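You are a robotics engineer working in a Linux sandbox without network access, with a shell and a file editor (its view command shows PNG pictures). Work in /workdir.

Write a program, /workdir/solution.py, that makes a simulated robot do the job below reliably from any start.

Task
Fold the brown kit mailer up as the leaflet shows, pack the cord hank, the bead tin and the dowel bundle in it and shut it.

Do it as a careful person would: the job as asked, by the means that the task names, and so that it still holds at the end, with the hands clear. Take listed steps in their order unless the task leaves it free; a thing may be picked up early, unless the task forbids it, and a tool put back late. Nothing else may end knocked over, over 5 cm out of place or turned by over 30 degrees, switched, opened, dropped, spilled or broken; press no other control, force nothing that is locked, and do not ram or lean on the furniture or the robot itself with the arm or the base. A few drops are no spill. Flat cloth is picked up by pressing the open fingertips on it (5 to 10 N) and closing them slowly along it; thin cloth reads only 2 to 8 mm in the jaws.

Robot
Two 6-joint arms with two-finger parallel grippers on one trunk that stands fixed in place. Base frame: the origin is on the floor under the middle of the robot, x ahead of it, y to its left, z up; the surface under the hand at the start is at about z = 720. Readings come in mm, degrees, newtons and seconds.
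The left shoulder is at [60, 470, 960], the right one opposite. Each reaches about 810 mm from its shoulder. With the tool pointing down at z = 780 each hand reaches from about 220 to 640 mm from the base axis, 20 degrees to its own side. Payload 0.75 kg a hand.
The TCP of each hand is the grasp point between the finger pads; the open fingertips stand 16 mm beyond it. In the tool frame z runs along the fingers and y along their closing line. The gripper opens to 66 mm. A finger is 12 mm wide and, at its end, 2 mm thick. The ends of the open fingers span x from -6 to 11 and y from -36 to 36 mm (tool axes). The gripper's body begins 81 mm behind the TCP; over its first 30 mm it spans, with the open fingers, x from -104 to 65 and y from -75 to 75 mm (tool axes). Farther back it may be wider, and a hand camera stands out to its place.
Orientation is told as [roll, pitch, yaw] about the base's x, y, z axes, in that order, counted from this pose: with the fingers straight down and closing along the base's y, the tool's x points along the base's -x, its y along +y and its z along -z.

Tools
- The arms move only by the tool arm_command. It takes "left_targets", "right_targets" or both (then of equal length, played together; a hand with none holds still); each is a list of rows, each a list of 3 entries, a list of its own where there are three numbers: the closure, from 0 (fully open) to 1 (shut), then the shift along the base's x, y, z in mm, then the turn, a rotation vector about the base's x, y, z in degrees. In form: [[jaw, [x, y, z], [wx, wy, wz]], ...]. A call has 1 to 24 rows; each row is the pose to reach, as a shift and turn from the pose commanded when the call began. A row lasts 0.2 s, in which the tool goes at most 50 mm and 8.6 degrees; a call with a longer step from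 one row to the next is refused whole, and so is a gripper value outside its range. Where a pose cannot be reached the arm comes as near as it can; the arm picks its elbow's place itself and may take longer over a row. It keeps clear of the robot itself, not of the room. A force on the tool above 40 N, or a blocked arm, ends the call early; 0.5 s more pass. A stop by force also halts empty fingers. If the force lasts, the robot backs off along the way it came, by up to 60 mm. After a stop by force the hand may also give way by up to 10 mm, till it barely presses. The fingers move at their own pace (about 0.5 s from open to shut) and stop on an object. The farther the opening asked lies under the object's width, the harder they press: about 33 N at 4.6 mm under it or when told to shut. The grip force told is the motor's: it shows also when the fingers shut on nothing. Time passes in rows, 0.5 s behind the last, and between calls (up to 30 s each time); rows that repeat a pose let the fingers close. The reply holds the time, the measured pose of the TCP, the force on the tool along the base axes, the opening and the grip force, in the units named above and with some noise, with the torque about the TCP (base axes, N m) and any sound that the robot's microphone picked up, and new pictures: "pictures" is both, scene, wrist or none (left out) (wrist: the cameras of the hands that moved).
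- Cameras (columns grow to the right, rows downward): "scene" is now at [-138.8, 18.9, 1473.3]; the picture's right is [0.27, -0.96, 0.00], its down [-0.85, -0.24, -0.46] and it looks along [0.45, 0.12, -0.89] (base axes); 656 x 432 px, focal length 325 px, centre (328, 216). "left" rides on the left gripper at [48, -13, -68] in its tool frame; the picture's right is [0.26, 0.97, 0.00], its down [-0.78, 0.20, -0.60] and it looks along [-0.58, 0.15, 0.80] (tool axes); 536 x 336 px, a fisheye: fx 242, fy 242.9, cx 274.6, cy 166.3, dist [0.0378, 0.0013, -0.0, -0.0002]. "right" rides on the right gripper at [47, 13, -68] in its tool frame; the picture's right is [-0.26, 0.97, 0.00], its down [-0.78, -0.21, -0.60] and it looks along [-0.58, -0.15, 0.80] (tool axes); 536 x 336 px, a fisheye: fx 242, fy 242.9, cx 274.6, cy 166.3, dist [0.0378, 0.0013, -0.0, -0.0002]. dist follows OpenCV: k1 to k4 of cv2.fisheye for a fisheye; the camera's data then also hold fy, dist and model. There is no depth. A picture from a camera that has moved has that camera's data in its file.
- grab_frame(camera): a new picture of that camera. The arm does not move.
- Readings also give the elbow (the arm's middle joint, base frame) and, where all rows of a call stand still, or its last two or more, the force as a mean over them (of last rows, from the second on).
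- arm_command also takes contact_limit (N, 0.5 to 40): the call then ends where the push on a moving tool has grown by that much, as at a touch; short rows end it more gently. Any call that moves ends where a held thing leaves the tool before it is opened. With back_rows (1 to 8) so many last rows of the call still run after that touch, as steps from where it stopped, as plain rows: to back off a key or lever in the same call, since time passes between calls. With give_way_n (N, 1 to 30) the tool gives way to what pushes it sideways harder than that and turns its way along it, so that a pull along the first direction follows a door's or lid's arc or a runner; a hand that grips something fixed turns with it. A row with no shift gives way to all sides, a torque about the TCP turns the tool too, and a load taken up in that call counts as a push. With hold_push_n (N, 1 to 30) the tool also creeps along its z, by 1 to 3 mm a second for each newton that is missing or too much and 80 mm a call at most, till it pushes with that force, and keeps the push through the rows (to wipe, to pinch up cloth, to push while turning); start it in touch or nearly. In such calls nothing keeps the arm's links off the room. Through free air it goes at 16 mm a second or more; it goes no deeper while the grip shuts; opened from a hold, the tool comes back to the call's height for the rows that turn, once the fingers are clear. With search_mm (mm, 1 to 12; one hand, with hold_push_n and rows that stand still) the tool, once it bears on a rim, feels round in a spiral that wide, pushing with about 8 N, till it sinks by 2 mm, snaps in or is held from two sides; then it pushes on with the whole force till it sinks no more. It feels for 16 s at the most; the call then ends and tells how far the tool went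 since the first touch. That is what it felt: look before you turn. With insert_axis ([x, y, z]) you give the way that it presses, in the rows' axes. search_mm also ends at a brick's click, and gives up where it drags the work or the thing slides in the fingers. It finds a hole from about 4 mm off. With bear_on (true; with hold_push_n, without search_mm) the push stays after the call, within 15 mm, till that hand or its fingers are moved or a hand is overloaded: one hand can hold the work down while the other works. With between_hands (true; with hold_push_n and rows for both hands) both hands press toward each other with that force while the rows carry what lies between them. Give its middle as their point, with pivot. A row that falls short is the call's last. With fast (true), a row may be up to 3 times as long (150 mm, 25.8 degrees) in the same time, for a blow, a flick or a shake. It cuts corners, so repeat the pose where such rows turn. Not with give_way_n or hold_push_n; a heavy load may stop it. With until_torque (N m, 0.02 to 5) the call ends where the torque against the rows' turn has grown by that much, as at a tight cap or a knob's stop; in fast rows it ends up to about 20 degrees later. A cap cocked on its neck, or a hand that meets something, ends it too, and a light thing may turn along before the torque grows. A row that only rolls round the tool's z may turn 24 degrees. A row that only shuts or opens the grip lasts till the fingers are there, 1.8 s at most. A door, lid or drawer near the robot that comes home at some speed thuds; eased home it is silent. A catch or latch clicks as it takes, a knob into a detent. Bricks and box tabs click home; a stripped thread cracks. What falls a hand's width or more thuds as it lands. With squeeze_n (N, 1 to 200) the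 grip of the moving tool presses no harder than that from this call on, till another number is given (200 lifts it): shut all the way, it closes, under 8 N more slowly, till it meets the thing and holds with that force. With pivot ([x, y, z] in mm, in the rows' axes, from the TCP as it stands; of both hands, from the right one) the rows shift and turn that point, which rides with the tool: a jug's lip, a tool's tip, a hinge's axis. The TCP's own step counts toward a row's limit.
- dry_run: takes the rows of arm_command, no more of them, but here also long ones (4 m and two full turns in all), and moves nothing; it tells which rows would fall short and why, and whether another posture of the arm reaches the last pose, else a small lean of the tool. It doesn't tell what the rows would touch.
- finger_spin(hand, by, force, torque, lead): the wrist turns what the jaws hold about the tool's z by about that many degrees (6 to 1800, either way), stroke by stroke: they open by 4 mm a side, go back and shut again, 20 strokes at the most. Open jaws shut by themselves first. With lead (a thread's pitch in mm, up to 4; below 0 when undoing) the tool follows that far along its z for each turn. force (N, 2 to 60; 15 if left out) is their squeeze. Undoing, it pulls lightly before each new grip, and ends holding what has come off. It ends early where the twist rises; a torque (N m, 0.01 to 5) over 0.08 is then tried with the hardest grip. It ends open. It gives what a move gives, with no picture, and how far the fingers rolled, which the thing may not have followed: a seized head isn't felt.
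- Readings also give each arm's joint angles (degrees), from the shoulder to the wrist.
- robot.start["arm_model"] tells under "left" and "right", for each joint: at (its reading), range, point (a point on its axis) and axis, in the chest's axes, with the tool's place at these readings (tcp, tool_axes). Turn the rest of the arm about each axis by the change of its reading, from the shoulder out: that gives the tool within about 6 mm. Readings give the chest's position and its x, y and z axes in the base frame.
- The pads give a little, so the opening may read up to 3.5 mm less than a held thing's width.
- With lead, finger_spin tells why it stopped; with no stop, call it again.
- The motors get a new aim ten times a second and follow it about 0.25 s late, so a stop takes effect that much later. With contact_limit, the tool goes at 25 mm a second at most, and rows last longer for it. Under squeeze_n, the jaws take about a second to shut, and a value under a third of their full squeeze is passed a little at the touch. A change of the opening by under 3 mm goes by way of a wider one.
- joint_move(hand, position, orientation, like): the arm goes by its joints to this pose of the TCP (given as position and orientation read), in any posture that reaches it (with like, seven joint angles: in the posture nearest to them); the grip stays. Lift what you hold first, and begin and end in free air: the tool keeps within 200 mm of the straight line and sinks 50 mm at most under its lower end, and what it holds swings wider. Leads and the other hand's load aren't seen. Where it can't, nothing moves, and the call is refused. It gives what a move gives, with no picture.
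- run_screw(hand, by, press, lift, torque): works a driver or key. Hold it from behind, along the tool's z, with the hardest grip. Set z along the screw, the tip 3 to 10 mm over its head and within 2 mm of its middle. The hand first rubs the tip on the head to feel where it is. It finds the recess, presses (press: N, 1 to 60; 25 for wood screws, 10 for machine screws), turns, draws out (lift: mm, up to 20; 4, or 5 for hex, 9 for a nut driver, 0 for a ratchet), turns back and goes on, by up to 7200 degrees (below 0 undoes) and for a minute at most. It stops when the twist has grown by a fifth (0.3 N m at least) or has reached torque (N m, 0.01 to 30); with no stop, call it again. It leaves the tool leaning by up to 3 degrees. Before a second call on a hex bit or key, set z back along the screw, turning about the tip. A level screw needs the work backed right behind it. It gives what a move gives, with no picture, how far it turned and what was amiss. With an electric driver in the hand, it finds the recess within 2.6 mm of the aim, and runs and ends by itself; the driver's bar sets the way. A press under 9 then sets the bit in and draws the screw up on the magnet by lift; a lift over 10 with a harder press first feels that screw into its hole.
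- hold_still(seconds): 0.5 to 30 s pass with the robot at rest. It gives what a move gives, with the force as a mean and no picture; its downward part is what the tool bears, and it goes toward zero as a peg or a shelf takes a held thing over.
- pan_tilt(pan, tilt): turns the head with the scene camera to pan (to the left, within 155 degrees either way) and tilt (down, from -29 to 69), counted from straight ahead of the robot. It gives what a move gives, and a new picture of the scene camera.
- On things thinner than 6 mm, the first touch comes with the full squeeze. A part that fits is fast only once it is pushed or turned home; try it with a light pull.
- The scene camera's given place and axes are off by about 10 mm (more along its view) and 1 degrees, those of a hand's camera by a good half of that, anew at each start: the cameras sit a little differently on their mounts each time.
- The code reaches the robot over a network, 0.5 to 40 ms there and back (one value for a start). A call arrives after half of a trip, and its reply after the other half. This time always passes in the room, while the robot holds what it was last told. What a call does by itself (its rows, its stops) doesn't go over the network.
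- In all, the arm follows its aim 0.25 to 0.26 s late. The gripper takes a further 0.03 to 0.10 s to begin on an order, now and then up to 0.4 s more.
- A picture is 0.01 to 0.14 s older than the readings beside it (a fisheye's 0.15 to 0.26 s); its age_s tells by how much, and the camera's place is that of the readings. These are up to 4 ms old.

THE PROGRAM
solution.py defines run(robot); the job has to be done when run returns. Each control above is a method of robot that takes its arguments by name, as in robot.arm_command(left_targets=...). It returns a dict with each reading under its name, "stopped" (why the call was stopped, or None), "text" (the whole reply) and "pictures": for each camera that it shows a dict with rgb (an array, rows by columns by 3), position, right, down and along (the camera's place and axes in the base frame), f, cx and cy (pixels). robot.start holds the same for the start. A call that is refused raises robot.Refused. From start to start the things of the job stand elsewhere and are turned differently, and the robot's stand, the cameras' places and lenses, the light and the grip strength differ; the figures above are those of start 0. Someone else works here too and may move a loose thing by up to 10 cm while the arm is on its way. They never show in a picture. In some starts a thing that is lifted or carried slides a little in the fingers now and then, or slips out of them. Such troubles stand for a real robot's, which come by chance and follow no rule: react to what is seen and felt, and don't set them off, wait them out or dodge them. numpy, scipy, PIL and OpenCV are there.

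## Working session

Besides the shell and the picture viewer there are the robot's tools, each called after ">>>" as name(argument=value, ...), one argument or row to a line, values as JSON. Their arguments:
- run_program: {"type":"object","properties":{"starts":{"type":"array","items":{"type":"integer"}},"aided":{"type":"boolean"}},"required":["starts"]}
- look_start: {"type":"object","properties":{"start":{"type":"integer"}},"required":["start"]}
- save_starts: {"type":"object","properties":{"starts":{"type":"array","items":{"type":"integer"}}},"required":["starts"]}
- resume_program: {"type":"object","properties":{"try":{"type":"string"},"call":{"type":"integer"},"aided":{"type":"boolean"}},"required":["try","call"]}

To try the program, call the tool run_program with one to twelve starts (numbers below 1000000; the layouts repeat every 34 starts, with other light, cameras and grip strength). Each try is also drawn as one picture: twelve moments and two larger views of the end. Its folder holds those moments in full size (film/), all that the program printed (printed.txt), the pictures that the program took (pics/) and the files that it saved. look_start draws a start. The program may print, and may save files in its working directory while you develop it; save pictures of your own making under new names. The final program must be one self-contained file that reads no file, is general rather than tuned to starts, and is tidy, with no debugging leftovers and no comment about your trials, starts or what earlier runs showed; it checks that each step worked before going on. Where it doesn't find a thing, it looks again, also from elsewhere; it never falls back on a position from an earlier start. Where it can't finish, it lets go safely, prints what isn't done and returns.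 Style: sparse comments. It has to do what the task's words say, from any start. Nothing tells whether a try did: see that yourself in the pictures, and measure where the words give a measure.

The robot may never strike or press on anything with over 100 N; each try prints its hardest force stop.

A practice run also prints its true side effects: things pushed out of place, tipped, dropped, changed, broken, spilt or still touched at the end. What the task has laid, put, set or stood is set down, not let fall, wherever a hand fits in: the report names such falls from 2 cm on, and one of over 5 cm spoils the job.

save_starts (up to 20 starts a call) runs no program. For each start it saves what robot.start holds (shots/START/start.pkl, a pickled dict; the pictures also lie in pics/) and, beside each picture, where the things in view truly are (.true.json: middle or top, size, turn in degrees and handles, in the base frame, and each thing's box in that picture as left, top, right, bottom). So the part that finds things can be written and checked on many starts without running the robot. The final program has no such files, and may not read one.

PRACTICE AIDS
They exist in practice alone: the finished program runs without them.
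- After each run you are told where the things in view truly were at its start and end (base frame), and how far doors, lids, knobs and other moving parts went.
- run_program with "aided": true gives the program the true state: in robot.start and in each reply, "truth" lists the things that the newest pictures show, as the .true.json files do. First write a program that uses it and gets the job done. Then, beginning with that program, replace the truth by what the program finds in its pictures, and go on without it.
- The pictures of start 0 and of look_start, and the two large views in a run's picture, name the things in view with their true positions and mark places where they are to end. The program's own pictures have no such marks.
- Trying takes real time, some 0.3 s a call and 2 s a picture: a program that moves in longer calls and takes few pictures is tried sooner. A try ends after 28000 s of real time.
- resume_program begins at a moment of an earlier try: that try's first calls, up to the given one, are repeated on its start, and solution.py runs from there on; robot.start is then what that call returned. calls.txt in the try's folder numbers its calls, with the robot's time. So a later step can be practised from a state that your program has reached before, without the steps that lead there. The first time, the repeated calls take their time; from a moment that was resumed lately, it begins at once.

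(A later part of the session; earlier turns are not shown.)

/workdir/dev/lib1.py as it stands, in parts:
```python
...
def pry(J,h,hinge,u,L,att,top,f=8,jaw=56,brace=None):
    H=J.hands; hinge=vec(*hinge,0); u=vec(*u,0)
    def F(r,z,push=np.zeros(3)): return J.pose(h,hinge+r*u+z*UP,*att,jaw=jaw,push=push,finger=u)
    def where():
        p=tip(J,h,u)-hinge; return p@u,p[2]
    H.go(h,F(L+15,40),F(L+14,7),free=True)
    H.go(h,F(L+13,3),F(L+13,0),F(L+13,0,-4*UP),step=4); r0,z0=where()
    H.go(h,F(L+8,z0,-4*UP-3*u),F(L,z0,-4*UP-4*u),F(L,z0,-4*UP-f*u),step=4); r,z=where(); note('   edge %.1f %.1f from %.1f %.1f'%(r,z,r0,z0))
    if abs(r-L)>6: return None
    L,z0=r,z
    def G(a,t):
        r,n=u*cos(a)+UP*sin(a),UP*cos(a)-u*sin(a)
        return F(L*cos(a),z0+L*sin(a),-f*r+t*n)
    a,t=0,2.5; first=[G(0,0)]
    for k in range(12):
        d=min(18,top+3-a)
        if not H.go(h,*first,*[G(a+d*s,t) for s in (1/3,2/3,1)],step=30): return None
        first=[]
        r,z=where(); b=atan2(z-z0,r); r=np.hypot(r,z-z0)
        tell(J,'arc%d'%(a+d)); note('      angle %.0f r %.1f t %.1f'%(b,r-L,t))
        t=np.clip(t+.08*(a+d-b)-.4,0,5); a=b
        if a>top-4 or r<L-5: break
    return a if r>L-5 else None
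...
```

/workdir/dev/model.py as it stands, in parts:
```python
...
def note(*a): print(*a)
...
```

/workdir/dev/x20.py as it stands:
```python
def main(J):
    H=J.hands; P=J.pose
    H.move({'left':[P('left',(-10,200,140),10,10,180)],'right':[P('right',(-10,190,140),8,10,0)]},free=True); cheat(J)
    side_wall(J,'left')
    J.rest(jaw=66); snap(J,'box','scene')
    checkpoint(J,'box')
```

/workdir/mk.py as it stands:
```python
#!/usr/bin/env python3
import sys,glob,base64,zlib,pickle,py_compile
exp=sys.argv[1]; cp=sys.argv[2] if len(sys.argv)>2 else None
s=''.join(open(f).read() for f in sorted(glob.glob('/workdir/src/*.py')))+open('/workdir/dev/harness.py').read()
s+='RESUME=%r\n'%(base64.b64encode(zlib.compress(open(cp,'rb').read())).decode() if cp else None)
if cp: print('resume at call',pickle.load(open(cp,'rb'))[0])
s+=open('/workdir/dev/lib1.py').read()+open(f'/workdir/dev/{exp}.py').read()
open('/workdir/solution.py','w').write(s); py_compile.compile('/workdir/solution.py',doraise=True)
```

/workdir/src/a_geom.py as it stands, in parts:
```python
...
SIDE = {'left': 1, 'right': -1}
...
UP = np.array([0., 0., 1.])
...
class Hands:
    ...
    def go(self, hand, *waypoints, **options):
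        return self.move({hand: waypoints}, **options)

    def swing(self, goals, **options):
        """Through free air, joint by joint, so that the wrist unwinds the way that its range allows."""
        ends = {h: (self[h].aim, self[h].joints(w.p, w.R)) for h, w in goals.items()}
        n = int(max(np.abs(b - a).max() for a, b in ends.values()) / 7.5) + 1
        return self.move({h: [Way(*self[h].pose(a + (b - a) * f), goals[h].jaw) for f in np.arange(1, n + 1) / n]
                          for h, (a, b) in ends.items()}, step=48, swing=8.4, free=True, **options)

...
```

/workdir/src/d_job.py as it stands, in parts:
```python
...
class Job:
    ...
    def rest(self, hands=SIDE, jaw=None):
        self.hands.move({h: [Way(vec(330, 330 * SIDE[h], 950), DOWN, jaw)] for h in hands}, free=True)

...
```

View /workdir/runs/051_start14/film.png

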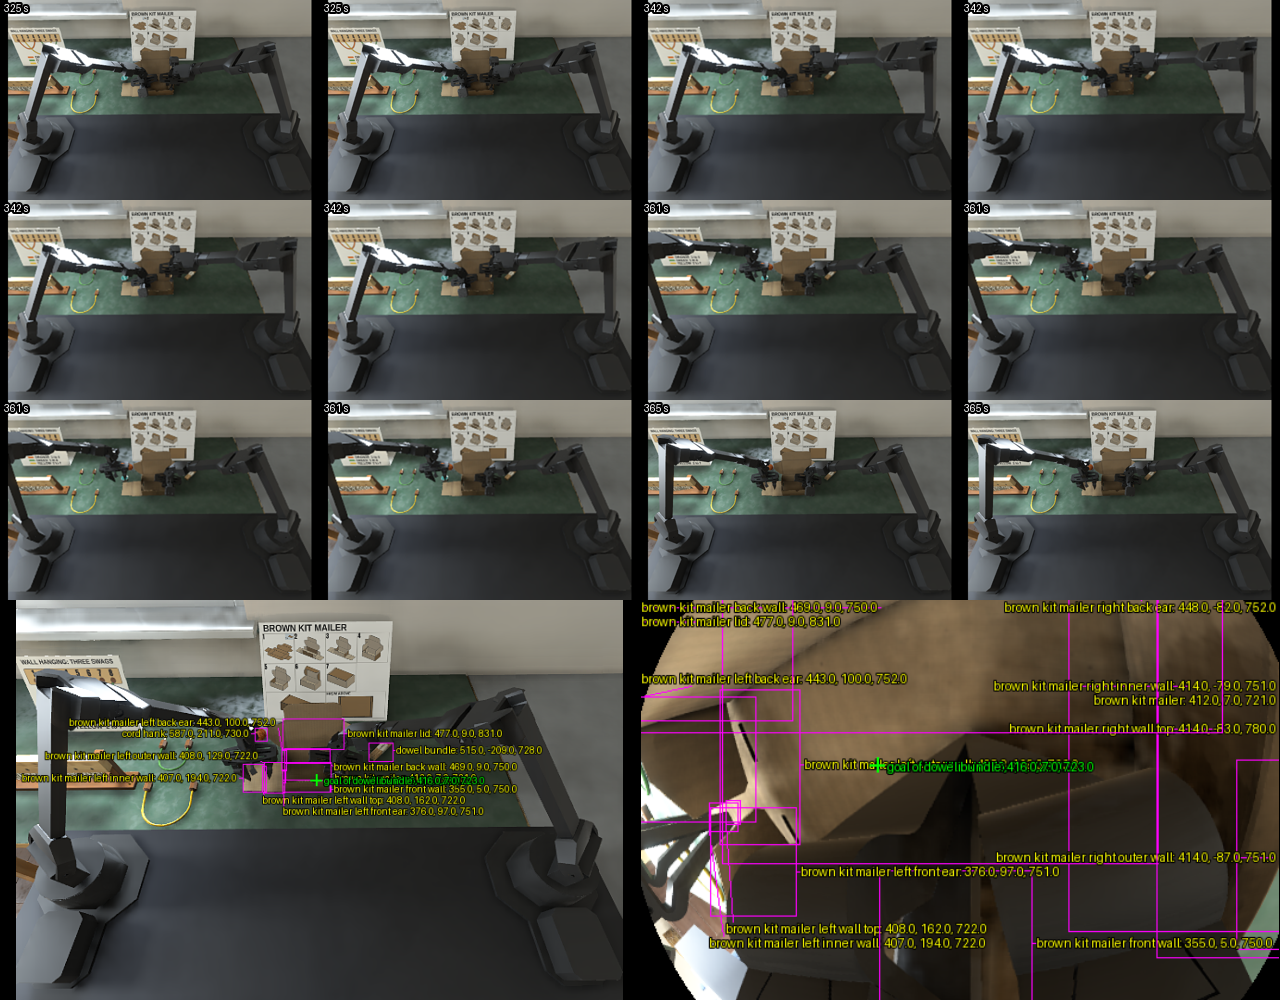

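```bash
cd /workdir; python3 - <<'EOF'
s=open('dev/lib1.py').read()
old=s[s.index("    H.go(h,F(L+15,40),F(L+14,7),free=True)"):s.index("    L,z0=r,z\n")]
new='''    H.go(h,F(L+13,40),F(L+12,7),free=True)
    z,z0=7,where()[1]
    while z>-14:
        z-=3; H.go(h,F(L+12,z)); was,z0=z0,where()[1]; note('      down',z,'%.1f'%z0,H[h].force)
        if was-z0<1.2 and z0<3: break
    H.go(h,F(L,z-1),F(L-10,z-1),step=5); r,z1=where(); note('   slid %.1f %.1f'%(r,z1),H[h].force)
    H.go(h,F(r,z0,-4*UP-f*u)); r,z=where(); note('   edge %.1f %.1f'%(r,z),H[h].force)
    if abs(r-L)>6: return None
'''
s=s.replace(old,new); open('dev/lib1.py','w').write(s)
s=open('dev/x20.py').read()
s=s.replace("J.rest(jaw=66);","H.swing({h:P(h,(-60,280,200),10,0,0,66) for h in SIDE});"); open('dev/x20.py','w').write(s)
EOF
./mk.py x20 runs/050_start14/cp_pressed.pkl
```

```text
resume at call 193
```

>>> resume_program(
  try="050_start14",
  call=193,
  aided=true,
)

```text
start 14: the program ran to its end; ended at 417 s after 37 calls; force stops 1, the hardest at 40 N; side effects: none; picture: runs/052_start14/film.png
truly, at the start (base frame, mm): brown kit mailer middle [343.0, 16.0, 721.0], turned -91.0 degrees; cord hank middle [587.0, 211.0, 730.0], turned -115.0 degrees; brown kit mailer inside top [347.0, 16.0, 723.0], turned -91.0 degrees; bead tin middle [462.0, 215.0, 730.0], turned 17.0 degrees; dowel bundle middle [479.0, -205.0, 728.0], turned -31.0 degrees; brown kit mailer right back ear middle [423.0, -99.0, 721.0], turned to 0.0 degrees (shut 90.0, open 0.0); brown kit mailer right outer wall middle [341.0, -107.0, 721.0], turned to -0.0 degrees (shut 90.0, open 0.0); brown kit mailer right wall top middle [340.0, -139.0, 721.0], turned to 0.0 degrees (shut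 90.0, open 0.0); brown kit mailer right inner wall middle [339.0, -171.0, 721.0], turned to 0.0 degrees (shut 90.0, open 0.0); brown kit mailer right lid wing middle [506.0, -91.0, 721.0], turned to 0.0 degrees (shut 90.0, open 0.0); brown kit mailer back wall middle [427.0, 14.0, 721.0], turned to -0.0 degrees (shut 90.0, open 0.0); brown kit mailer right front ear middle [259.0, -96.0, 721.0], turned to -0.0 degrees (shut 90.0, open 0.0); brown kit mailer left wall top middle [347.0, 171.0, 721.0], turned to 0.0 degrees (shut 90.0, open 0.0); brown kit mailer left inner wall middle [347.0, 202.0, 721.0], turned to 0.0 degrees (shut 90.0, open 0.0); brown kit mailer left outer wall middle [346.0, 138.0, 721.0], turned to -0.0 degrees (shut 90.0, open 0.0); brown kit mailer lid middle [508.0, 12.0, 721.0], turned to -0.0 degrees (shut 90.0, open 0.0)
truly, at the end (base frame, mm): brown kit mailer middle [397.0, -26.0, 721.0], turned -90.0 degrees; cord hank middle [587.0, 211.0, 730.0], turned -115.0 degrees; brown kit mailer inside top [401.0, -26.0, 723.0], turned -90.0 degrees; bead tin middle [478.0, 213.0, 730.0], turned 23.0 degrees; dowel bundle middle [515.0, -209.0, 728.0], turned -42.0 degrees; brown kit mailer right lid wing middle [456.0, -127.0, 833.0], turned to 20.5 degrees (shut 90.0, open 0.0); brown kit mailer left inner wall middle [396.0, 127.0, 791.0], turned to 29.4 degrees (shut 90.0, open 0.0); yellow cord peg middle [377.0, 367.0, 730.0], turned -90.0 degrees; brown kit mailer right wall top middle [397.0, -116.0, 780.0], turned to 88.0 degrees (shut 90.0, open 0.0); brown kit mailer left wall top middle [396.0, 114.0, 762.0], turned to -3.1 degrees (shut 90.0, open 0.0); brown kit mailer right outer wall middle [397.0, -119.0, 751.0], turned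 to 89.5 degrees (shut 90.0, open 0.0); brown kit mailer right front ear middle [364.0, -116.0, 751.0], turned to 89.4 degrees (shut 90.0, open 0.0); brown kit mailer right inner wall middle [397.0, -112.0, 751.0], turned to 91.3 degrees (shut 90.0, open 0.0); brown kit mailer right back ear middle [430.0, -116.0, 752.0], turned to 89.4 degrees (shut 90.0, open 0.0); brown kit mailer left lid wing middle [463.0, 78.0, 832.0], turned to 0.2 degrees (shut 90.0, open 0.0); brown kit mailer tuck flap middle [473.0, -25.0, 908.0], turned to 0.1 degrees (shut 90.0, open 0.0)
truly, parts that move: brown kit mailer right back ear turns from 90 (shut) to 0 (open) degrees: 0 at the start, 0 to 89.4 on the way, 89.4 at the end; brown kit mailer right outer wall turns from 90 (shut) to 0 (open) degrees: -0 at the start, -0 to 89.5 on the way, 89.5 at the end; brown kit mailer right wall top turns from 90 (shut) to 0 (open) degrees: 0 at the start, 0 to 88.2 on the way, 88 at the end; brown kit mailer right inner wall turns from 90 (shut) to 0 (open) degrees: 0 at the start, 0 to 91.3 on the way, 91.3 at the end; brown kit mailer right lid wing turns from 90 (shut) to 0 (open) degrees: 0 at the start, 0 to 20.7 on the way, 20.5 at the end; brown kit mailer back wall turns from 90 (shut) to 0 (open) degrees: -0 at the start, -0 to 85.3 on the way, 83.8 at the end; brown kit mailer right front ear turns from 90 (shut) to 0 (open) degrees: -0 at the start, -0 to 89.4 on the way, 89.4 at the end; brown kit mailer left wall top turns from 90 (shut) to 0 (open) degrees: 0 at the start, -12.7 to 14.5 on the way, -3.1 at the end
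```

```bash
cd /workdir; cut -c1-260 $(ls -d runs/* | tail -1)/out.txt
```

```text
   cheat [421.4  10.7   2.4] [420.4   7.7   2.4]
197 hold       box [412   7 721] 2 0 L[ -0.6 213.1  74.3][-7  6  1] R[ -0.7 -36.    3.5][ 5  6 18] B=84 F=84 lI=1 lT=-1 rBE=89 rFE=89 rI=91 rO=90 rT=88
      down 4 9.1 [ 0.7 -0.7  3.9]
      down 1 5.8 [ 0.1 -2.   3.8]
      down -2 2.2 [-0.5 -0.6  3.7]
      down -5 0.4 [ 0.5 -1.2  4.1]
      down -8 -0.5 [-1.   0.  10.2]
   slid 66.8 -0.7 [-16.   17.4  25.2]
   edge 60.1 -0.4 [ 9.8 -3.1 -5.6]
206 arc18      box [412   7 721] 2 0 L[ -8.7 183.7  19.8][-1  9 -6] R[ -0.7 -36.5   3.4][ 1  2 20] B=84 F=84 lBE=84 lFE=87 lI=9 lT=9 rBE=89 rFE=89 rI=91 rO=90 rT=88
      angle 18 r -0.7 t 2.5
207 arc35      box [412   6 721] 1 0 L[ -8.1 178.1  33.3][-1 10 -4] R[ -0.5 -36.5   3.4][ 2  2 20] B=84 F=84 lBE=84 lFE=87 lI=17 lT=14 rBE=89 rFE=89 rI=91 rO=90 rT=88
      angle 32 r -0.1 t 2.1
208 arc49      box [412   6 721] 1 0 L[ -7.9 166.4  47.1][-2  8  1] R[ -0.5 -36.6   3.4][ 2  2 18] B=84 F=84 lBE=84 lFE=87 lI=38 lT=12 rBE=89 rFE=89 rI=91 rO=90 rT=88
      angle 49 r -0.2 t 2.0
209 arc66      box [412   6 721] 1 0 L[ -7.9 150.5  56.3][-9 11 10] R[ -0.5 -36.6   3.4][ 3  3 18] B=84 F=84 lBE=84 lFE=87 lI=64 lT=6 rBE=89 rFE=89 rI=91 rO=90 rT=88
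      angle 67 r -0.9 t 1.7
212 b82        box [412   6 721] 1 0 L[  3.1 110.4  75. ][-5  7  4] R[ -0.5 -36.7   3.4][ 1  2 19] B=84 F=84 lBE=85 lI=54 lO=65 lT=10 rBE=89 rFE=89 rI=91 rO=90 rT=88
214 pressed    box [412   6 721] 1 0 L[ 0.7 85.1 60.2][-4  4 35] R[ -0.4 -36.7   3.3][ 2  2 17] F=85 lBE=96 lFE=94 lI=106 lO=66 lT=12 rBE=89 rFE=89 rI=91 rO=90 rT=88
215 off        box [412   6 721] 1 0 L[  1.7 157.1  80.1][ 7 -4 -8] R[ -0.6 -36.7   3.4][ 1  0 19] B=85 F=85 lBE=84 lI=60 lO=34 lT=2 rBE=89 rFE=89 rI=91 rO=90 rT=88
217 up         box [412   6 721] 1 0 L[-5.9 80.  65.9][-10  12  11] R[ -0.5 -36.8   3.4][ 1  2 17] B=85 F=85 lBE=88 lFE=88 lI=54 lO=79 lT=-9 rBE=89 rFE=89 rI=91 rO=90 rT=88
218 rolled     box [409   7 721] 3 0 L[ -2.5 101.7  33.9][0 6 1] R[ -2.5 -35.5   3.5][-1  0 20] B=85 F=85 lBE=84 lFE=88 lI=108 lO=57 lT=1 rBE=89 rFE=89 rI=91 rO=90 rT=88
       gap 50.6 21.9
220 shut       box [407   8 721] 4 0 L[ -5.9 101.9  34.5][-1  4 -4] R[ -3.6 -34.8   3.5][ 0  1 19] B=85 F=85 lBE=84 lFE=88 lI=107 lO=58 lT=1 rBE=89 rFE=89 rI=91 rO=90 rT=88
       gap 50.2 21.5
   !! 221 ['stopped in row 12 (left hand): the force on the tool passed its limit at 40 N (the readings are from after the stop); the commanded pose is now the measured one']
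221 drawn      box [408   8 721] 4 0 L[ -0.2 111.1  14.7][-1  2  4] R[ -3.2 -35.2   3.5][-1 -2  4] B=85 F=85 lBE=82 lFE=88 lI=120 lO=48 lT=-2 rBE=89 rFE=89 rI=91 rO=90 rT=88
       gap 48.0 25.9
223 open       box [407  15 746] 5 15 L[ 1.6 93.8 79.3][  6  -5 -14] R[ -2.2 -26.9  18.7][-8 -8 17] B=85 F=85 lBE=84 lFE=88 lI=94 lO=54 lT=-2 rBE=89 rFE=89 rI=91 rO=90 rT=88
       gap 47.7 25.9
225 top        box [397  14 727] 4 6 L[-16.2 107.6  30.5][2 0 4] R[ -4.3 -28.6  10.3][-2  0  3] B=84 F=85 lBE=84 lFE=88 lI=99 lO=56 lT=-1 rBE=89 rFE=89 rI=91 rO=90 rT=88
       gap 46.4 22.1
227 done       box [396 -13 736] 1 9 L[-4.4 87.1 89.9][ 2 -2 -6] R[  0.5 -43.7  94.8][ 3  5 -6] B=84 F=85 Lid=-1 lBE=85 lFE=88 lI=14 lO=67 lT=-1 rI=91 rT=88 rW=20
== checkpoint box call 230 clock 417.4
```

```bash
cd /workdir; ls; ls src dev; wc -l src/*.py dev/*.py; cat mk.py
```

```text
__pycache__
build.sh
dev
mk.py
pics
runs
shots
solution.py
src
start0
tmp
dev:
base.py
dry.py
e1.py
e2.py
flatfit.py
hands.py
harness.py
lg.py
lib1.py
model.py
ps.py
x1.py
x10.py
x11.py
x12.py
x13.py
x14.py
x15.py
x16.py
x17.py
x18.py
x19.py
x2.py
x20.py
x3.py
x4.py
x5.py
x6.py
x7.py
x8.py
x9.py

src:
a_geom.py
b_view.py
c_blank.py
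c_panels.py
d_job.py
  254 src/a_geom.py
   81 src/b_view.py
  168 src/c_blank.py
   41 src/c_panels.py
   60 src/d_job.py
   57 dev/base.py
   28 dev/dry.py
   24 dev/e1.py
   31 dev/e2.py
   40 dev/flatfit.py
   47 dev/hands.py
   60 dev/harness.py
    7 dev/lg.py
   93 dev/lib1.py
  101 dev/model.py
   10 dev/ps.py
   19 dev/x1.py
   20 dev/x10.py
   15 dev/x11.py
   19 dev/x12.py
   16 dev/x13.py
   16 dev/x14.py
   16 dev/x15.py
   22 dev/x16.py
   21 dev/x17.py
   25 dev/x18.py
   20 dev/x19.py
   21 dev/x2.py
    6 dev/x20.py
   14 dev/x3.py
   20 dev/x4.py
   25 dev/x5.py
   16 dev/x6.py
   29 dev/x7.py
   25 dev/x8.py
   29 dev/x9.py
 1496 total
#!/usr/bin/env python3
import sys,glob,base64,zlib,pickle,py_compile
exp=sys.argv[1]; cp=sys.argv[2] if len(sys.argv)>2 else None
s=''.join(open(f).read() for f in sorted(glob.glob('/workdir/src/*.py')))+open('/workdir/dev/harness.py').read()
s+='RESUME=%r\n'%(base64.b64encode(zlib.compress(open(cp,'rb').read())).decode() if cp else None)
if cp: print('resume at call',pickle.load(open(cp,'rb'))[0])
s+=open('/workdir/dev/lib1.py').read()+open(f'/workdir/dev/{exp}.py').read()
open('/workdir/solution.py','w').write(s); py_compile.compile('/workdir/solution.py',doraise=True)
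```

```bash
cd /workdir; cat src/a_geom.py src/b_view.py
```

```text
"""Folds a roll-end mailer, packs three things in it and shuts it. Lengths in mm, angles in degrees."""
import re
from collections import namedtuple

import cv2
import numpy as np
from scipy.optimize import least_squares
from scipy.spatial.transform import Rotation

SIDE = {'left': 1, 'right': -1}
OTHER = {'left': 'right', 'right': 'left'}
DOWN = np.diag([-1., 1., -1.])
UP = np.array([0., 0., 1.])
TABLE = 720.
CARD = 2.8


class Trouble(Exception):
    pass


# ---------------------------------------------------------------- geometry

def vec(*a):
    return np.array(a, float)


def unit(v):
    v = np.asarray(v, float)
    return v / np.linalg.norm(v, axis=-1, keepdims=True)


def turn(w):
    return cv2.Rodrigues(np.radians(np.asarray(w, float)))[0]


def turn_of(R):
    return Rotation.from_matrix(R).as_rotvec(degrees=True)


def rx(a):
    return turn([a, 0, 0])


def ry(a):
    return turn([0, a, 0])


def rz(a):
    return turn([0, 0, a])


def sin(a):
    return np.sin(np.radians(a))


def cos(a):
    return np.cos(np.radians(a))


def atan2(y, x):
    return np.degrees(np.arctan2(y, x))


def wrap(a, period=360):
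    return (a + period / 2) % period - period / 2


# ---------------------------------------------------------------- arms

JOINT_LOW = vec(-175, -104, 2, -175, 8, -175)
JOINT_HIGH = vec(175, 70, 178, 175, 126, 175)
DEAD_BAND = vec(.16, .66, .37, .26, .19, .26)
SAG = vec(0, .85, .3, 0, 0, 0)
STIFFNESS = vec(1., 4.6, 4., .9, 3., .2)  # N m per degree
TIP = vec(3.5, 0, 15.6)

# A waypoint: the point between the fingertips, the tool's axes, the opening and a force to exert there.
Way = namedtuple('Way', 'p R jaw push', defaults=(None, np.zeros(3)))


def shoulder(hand):
    return vec(60, 470 * SIDE[hand], 960)


def forward(hand, q):
    s = SIDE[hand]
    R = rz(-s * q[0]) @ ry(q[1])
    p = shoulder(hand) + R @ vec(60, 0, 300)
    R = R @ ry(q[2])
    p = p + 300 * R[:, 2]
    R = R @ rz(-s * q[3]) @ ry(q[4]) @ rz(-s * q[5])
    return p + 200 * R[:, 2], R


def inverse(hand, p, R):
    s = SIDE[hand]
    w = p - 200 * R[:, 2] - shoulder(hand)
    upper, flat, d = np.hypot(60, 300), np.hypot(w[0], w[1]), np.linalg.norm(w)
    heading, rise = atan2(w[1], w[0]), atan2(flat, w[2])
    q1 = rise - np.degrees(np.arccos(min(1, (upper ** 2 + d * d - 9e4) / (2 * upper * d)))) - 11.31
    fore = rise + np.degrees(np.arccos(min(1, (9e4 + d * d - upper ** 2) / (600 * d))))
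    M = (rz(heading) @ ry(fore)).T @ R
    return vec(-s * heading, q1, fore - q1, -s * atan2(M[1, 2], M[0, 2]),
               np.degrees(np.arccos(np.clip(M[2, 2], -1, 1))), -s * atan2(M[2, 1], -M[2, 0]))


def read_pose(reply, hand):
    R = Rotation.from_euler('xyz', reply[hand + '_orientation'], degrees=True).as_matrix() @ DOWN
    return np.array(reply[hand + '_position'], float), R


def camera_pose(picture):
    axes = np.array([picture['right'], picture['down'], picture['along']], float).T
    return np.array(picture['position'], float), Rotation.from_matrix(axes).as_matrix()


def subdivide(last, waypoints, step, swing):
    """Rows of waypoints, one for each hand, no longer than step and swing."""
    rows = []
    for points in waypoints:
        points = [b._replace(jaw=a.jaw) if b.jaw is None else b for a, b in zip(last, points)]
        legs = [(a, b, turn_of(b.R @ a.R.T)) for a, b in zip(last, points)]
        n = int(np.ceil(max(max(np.linalg.norm(b.p - a.p) / step, np.linalg.norm(w) / swing, 1) for a, b, w in legs) - 1e-3))
        rows += [[Way(a.p + (b.p - a.p) * f, turn(w * f) @ a.R, a.jaw + (b.jaw - a.jaw) * f, a.push + (b.push - a.push) * f)
                  for a, b, w in legs] for f in np.arange(1, n + 1) / n]
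        last = points
    return rows


class Arm:
    """One arm in true coordinates: undoes the joints' offsets, sag and friction."""

    def __init__(self, name, reply):
        self.name, self.side = name, SIDE[name]
        self.offset, self.mount, self.bias, self.lead = np.zeros(6), np.zeros(6), np.zeros(6), np.zeros(6)
        self.take(reply)
        self.sent = forward(name, self.q - SAG)
        self.aim = self.q.copy()
        self.jaw, self.push = self.gap, np.zeros(3)
        (p, R), (camera_p, camera_R) = read_pose(reply, name), camera_pose(reply['pictures'][name])
        self.seat = R.T @ (camera_p - p), R.T @ camera_R

    def take(self, reply):
        self.q = inverse(self.name, *read_pose(reply, self.name))
        self.gap = float(reply[self.name + '_finger_gap'])
        self.force = np.array(reply.get(self.name + '_mean force', reply[self.name + '_contact_force']), float)

    def pose(self, q=None):
        """The point between the fingertips and the tool's axes."""
        p, R = forward(self.name, (self.q if q is None else q) + self.offset)
        return p + R @ TIP, R

    def joints(self, tip, R):
        return inverse(self.name, tip - R @ TIP, R) - self.offset

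    def margin(self, tip, R):
        q = self.joints(tip, R)
        return min((q - JOINT_LOW).min(), (JOINT_HIGH - q).min())

    def jacobian(self, q):
        tip = self.pose(q)[0]
        return np.array([self.pose(q + step)[0] - tip for step in np.eye(6) * .01]) * 100

    def command(self, q, push):
        self.lead = np.clip(self.lead + (q - self.aim) / .12, -1, 1)
        self.aim, self.push = q, push
        strain = np.degrees(self.jacobian(q) @ push / 1000) / STIFFNESS if push.any() else 0
        return forward(self.name, q - SAG + self.bias + DEAD_BAND * self.lead + strain)

    def here(self):
        return Way(*self.pose(self.aim), self.jaw, self.push)


class Hands:
    def __init__(self, robot):
        self.robot, self.reply, self.heard, self.carrying = robot, robot.start, '', False
        self.arms = {h: Arm(h, robot.start) for h in SIDE}

    def __getitem__(self, hand):
        return self.arms[hand]

    def take(self, reply):
        self.reply = reply
        for arm in self.arms.values():
            arm.take(reply)
        return reply

    def move(self, paths, step=38., swing=7., rest=0, free=False, pictures='none', **options):
        """paths: hand -> waypoints (tip, axes, opening), as many for each hand. free: nothing is touched."""
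        arms = [self[h] for h in paths]
        dense = subdivide([a.here() for a in arms], zip(*paths.values()), step, swing)
        dense += [dense[-1]] * rest
        for i, arm in enumerate(arms):
            if min(arm.margin(*points[i][:2]) for points in dense) < 0:
                raise Trouble("a place is out of the %s hand's reach" % arm.name)
            if free:
                arm.aim = arm.q.copy()
        rows = [[Way(*a.command(a.joints(w.p, w.R), w.push), w.jaw) for a, w in zip(arms, points)] for points in dense]
        done = self.send(arms, subdivide([Way(*a.sent, a.jaw) for a in arms], rows, 49.5, 8.5), pictures, options)
        if done and free:
            for arm in arms:
                arm.bias += .7 * np.clip(arm.aim - arm.q, -1, 1) * (np.abs(arm.lead) > .9)
        return done

    def send(self, arms, rows, pictures, options):
        while rows:
            size = int(np.ceil(len(rows) / np.ceil(len(rows) / 24)))
            part = list(zip(*rows[:size]))
            targets = {a.name + '_targets': [[float(np.clip(1 - jaw / 66, 0, 1)), (p - a.sent[0]).tolist(),
                                              turn_of(R @ a.sent[1].T).tolist()] for p, R, jaw, _ in mine]
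                       for a, mine in zip(arms, part)}
            reply = self.take(self.robot.arm_command(**targets, pictures='none' if rows[size:] else pictures, **options))
            for arm, mine in zip(arms, part):
                arm.sent, arm.jaw = mine[-1][:2], mine[-1][2]
            self.heard += ' '.join(line for line in reply['text'].split('\n') if line.startswith('heard'))
            stop = reply['stopped'] or ''
            if 'left the tool' in stop and not self.carrying:
                # A flap slid off the fingers. The stop has eased both hands, so both take up their aims again.
                idle = [a for a in self.arms.values() if a not in arms]
                rows = [row + [Way(*a.sent, a.jaw) for a in idle] for row in rows[int(re.search(r'row (\d+)', stop)[1]):] or rows[-1:]]
                arms = arms + idle
                for arm in arms:
                    arm.sent = read_pose(reply, arm.name)
                rows = subdivide([Way(*a.sent, w.jaw) for a, w in zip(arms, rows[0])], rows, 49.5, 8.5)
            elif stop or 'out of reach' in reply['text']:
                for arm in self.arms.values():
                    if stop or arm in arms:
                        arm.sent, arm.aim = read_pose(reply, arm.name), arm.q.copy()
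                        arm.bias, arm.lead, arm.push = np.zeros(6), np.zeros(6), np.zeros(3)
                return False
            else:
                rows = rows[size:]
        return True

    def go(self, hand, *waypoints, **options):
        return self.move({hand: waypoints}, **options)

    def swing(self, goals, **options):
        """Through free air, joint by joint, so that the wrist unwinds the way that its range allows."""
        ends = {h: (self[h].aim, self[h].joints(w.p, w.R)) for h, w in goals.items()}
        n = int(max(np.abs(b - a).max() for a, b in ends.values()) / 7.5) + 1
        return self.move({h: [Way(*self[h].pose(a + (b - a) * f), goals[h].jaw) for f in np.arange(1, n + 1) / n]
                          for h, (a, b) in ends.items()}, step=48, swing=8.4, free=True, **options)

    def settle(self, hands, within=.8, tries=3):
        for _ in range(tries):
            off = [h for h in hands if np.linalg.norm(self[h].pose()[0] - self[h].pose(self[h].aim)[0]) > within]
            if not off:
                break
            self.move({h: [self[h].here()] for h in off}, free=True)

    def look(self, camera):
        return View(self.robot.grab_frame(camera=camera)['pictures'][camera], self.arms.get(camera))


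# ---------------------------------------------------------------- pictures

def sample(image, px):
    px = np.asarray(px, np.float32)
    return cv2.remap(image, px[..., 0], px[..., 1], cv2.INTER_LINEAR, borderMode=cv2.BORDER_REPLICATE)


class View:
    def __init__(self, picture, arm=None):
        self.data, self.arm = picture, arm
        self.rgb = cv2.GaussianBlur(np.asarray(picture['rgb'], np.float32), (0, 0), .6)
        self.red = np.ascontiguousarray(self.rgb[..., 0])
        self.brown = self.rgb @ np.float32([1, -.75, -.25])
        self.p, self.R = camera_pose(picture)
        if arm:
            self.seat, self.gap = arm.seat, arm.gap
            R = self.R @ arm.seat[1].T
            self.q = inverse(arm.name, self.p - R @ arm.seat[0], R)
            self.p, self.R = self.placed(arm.offset, arm.mount)

    def seated(self, mount):
        return self.seat[0] + mount[3:], turn(mount[:3]) @ self.seat[1]

    def placed(self, offset, mount):
        p, R = forward(self.arm.name, self.q + offset)
        seat_p, seat_R = self.seated(mount)
        return p + R @ seat_p, R @ seat_R

    def project(self, points, pose=None):
        p, R = pose or (self.p, self.R)
        X, c = (points - p) @ R, self.data
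        if 'dist' in c:
            r = np.maximum(np.hypot(X[..., 0], X[..., 1]), 1e-9)
            t, k = np.arctan2(r, X[..., 2]), c['dist']
            t2 = t * t
            scale = t * (1 + t2 * (k[0] + t2 * (k[1] + t2 * (k[2] + t2 * k[3])))) / r
        else:
            scale = 1 / np.maximum(X[..., 2], 1e-6)
        return np.stack([c['f'] * scale * X[..., 0] + c['cx'], c.get('fy', c['f']) * scale * X[..., 1] + c['cy']], -1)

    def inside(self, px, border=4):
        h, w = self.red.shape
        ok = (px[..., 0] > border) & (px[..., 0] < w - 1 - border) & (px[..., 1] > border) & (px[..., 1] < h - 1 - border)
        if 'dist' in self.data:
            ok &= np.hypot(px[..., 0] - self.data['cx'], px[..., 1] - self.data['cy']) < 262
        return ok

    def plan(self, xs, ys, z):
        """The picture laid flat on a level plane, and where it shows that plane."""
        X, Y = np.meshgrid(xs, ys, indexing='ij')
        px = self.project(np.stack([X, Y, np.full_like(X, z)], -1))
        return sample(self.rgb, px), self.inside(px)

    def across(self, points, along, outward, pose=None):
        """Pixels of edge points and their outward normals in the picture."""
        px = self.project(points, pose)
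        t = self.project(points + .5 * along, pose) - px
        n = unit(np.stack([t[:, 1], -t[:, 0]], 1) + 1e-12)
        return px, n * np.sign(((self.project(points + .5 * outward, pose) - px) * n).sum(1))[:, None]


def steps(image, px, n, reach):
    """How much the picture falls outward, every half pixel within reach."""
    s = np.arange(-reach - 1, reach + 1.01, .5)
    line = sample(image, px[:, None] + s[None, :, None] * n[:, None])
    return s[2:-2], line[:, :-4] - line[:, 4:], line[:, :-4]


def peaks(s, score):
    k, i = np.clip(score.argmax(1), 1, len(s) - 2), np.arange(len(score))
    a, b, c = score[i, k - 1], score[i, k], score[i, k + 1]
    return s[k] + .5 * np.clip(.5 * (a - c) / np.minimum(a - 2 * b + c, -1e-6), -1, 1), (i, k)


def card_map(rgb, seen):
    """1 on card, -1 on the table, 0 where it is neither."""
    tint = (rgb @ np.float32([1, -.75, -.25])) / (rgb.mean(-1) + 12)
    bright = rgb[..., 0] > .4 * np.percentile(rgb[..., 0][seen & (tint > .05)], 75) if (seen & (tint > .05)).any() else seen
    return np.float32(((tint > .05) & (tint < .5) & bright) * 1. - ((tint < -.03) & (rgb[..., 1] > .95 * rgb[..., 2]))) * seen
```

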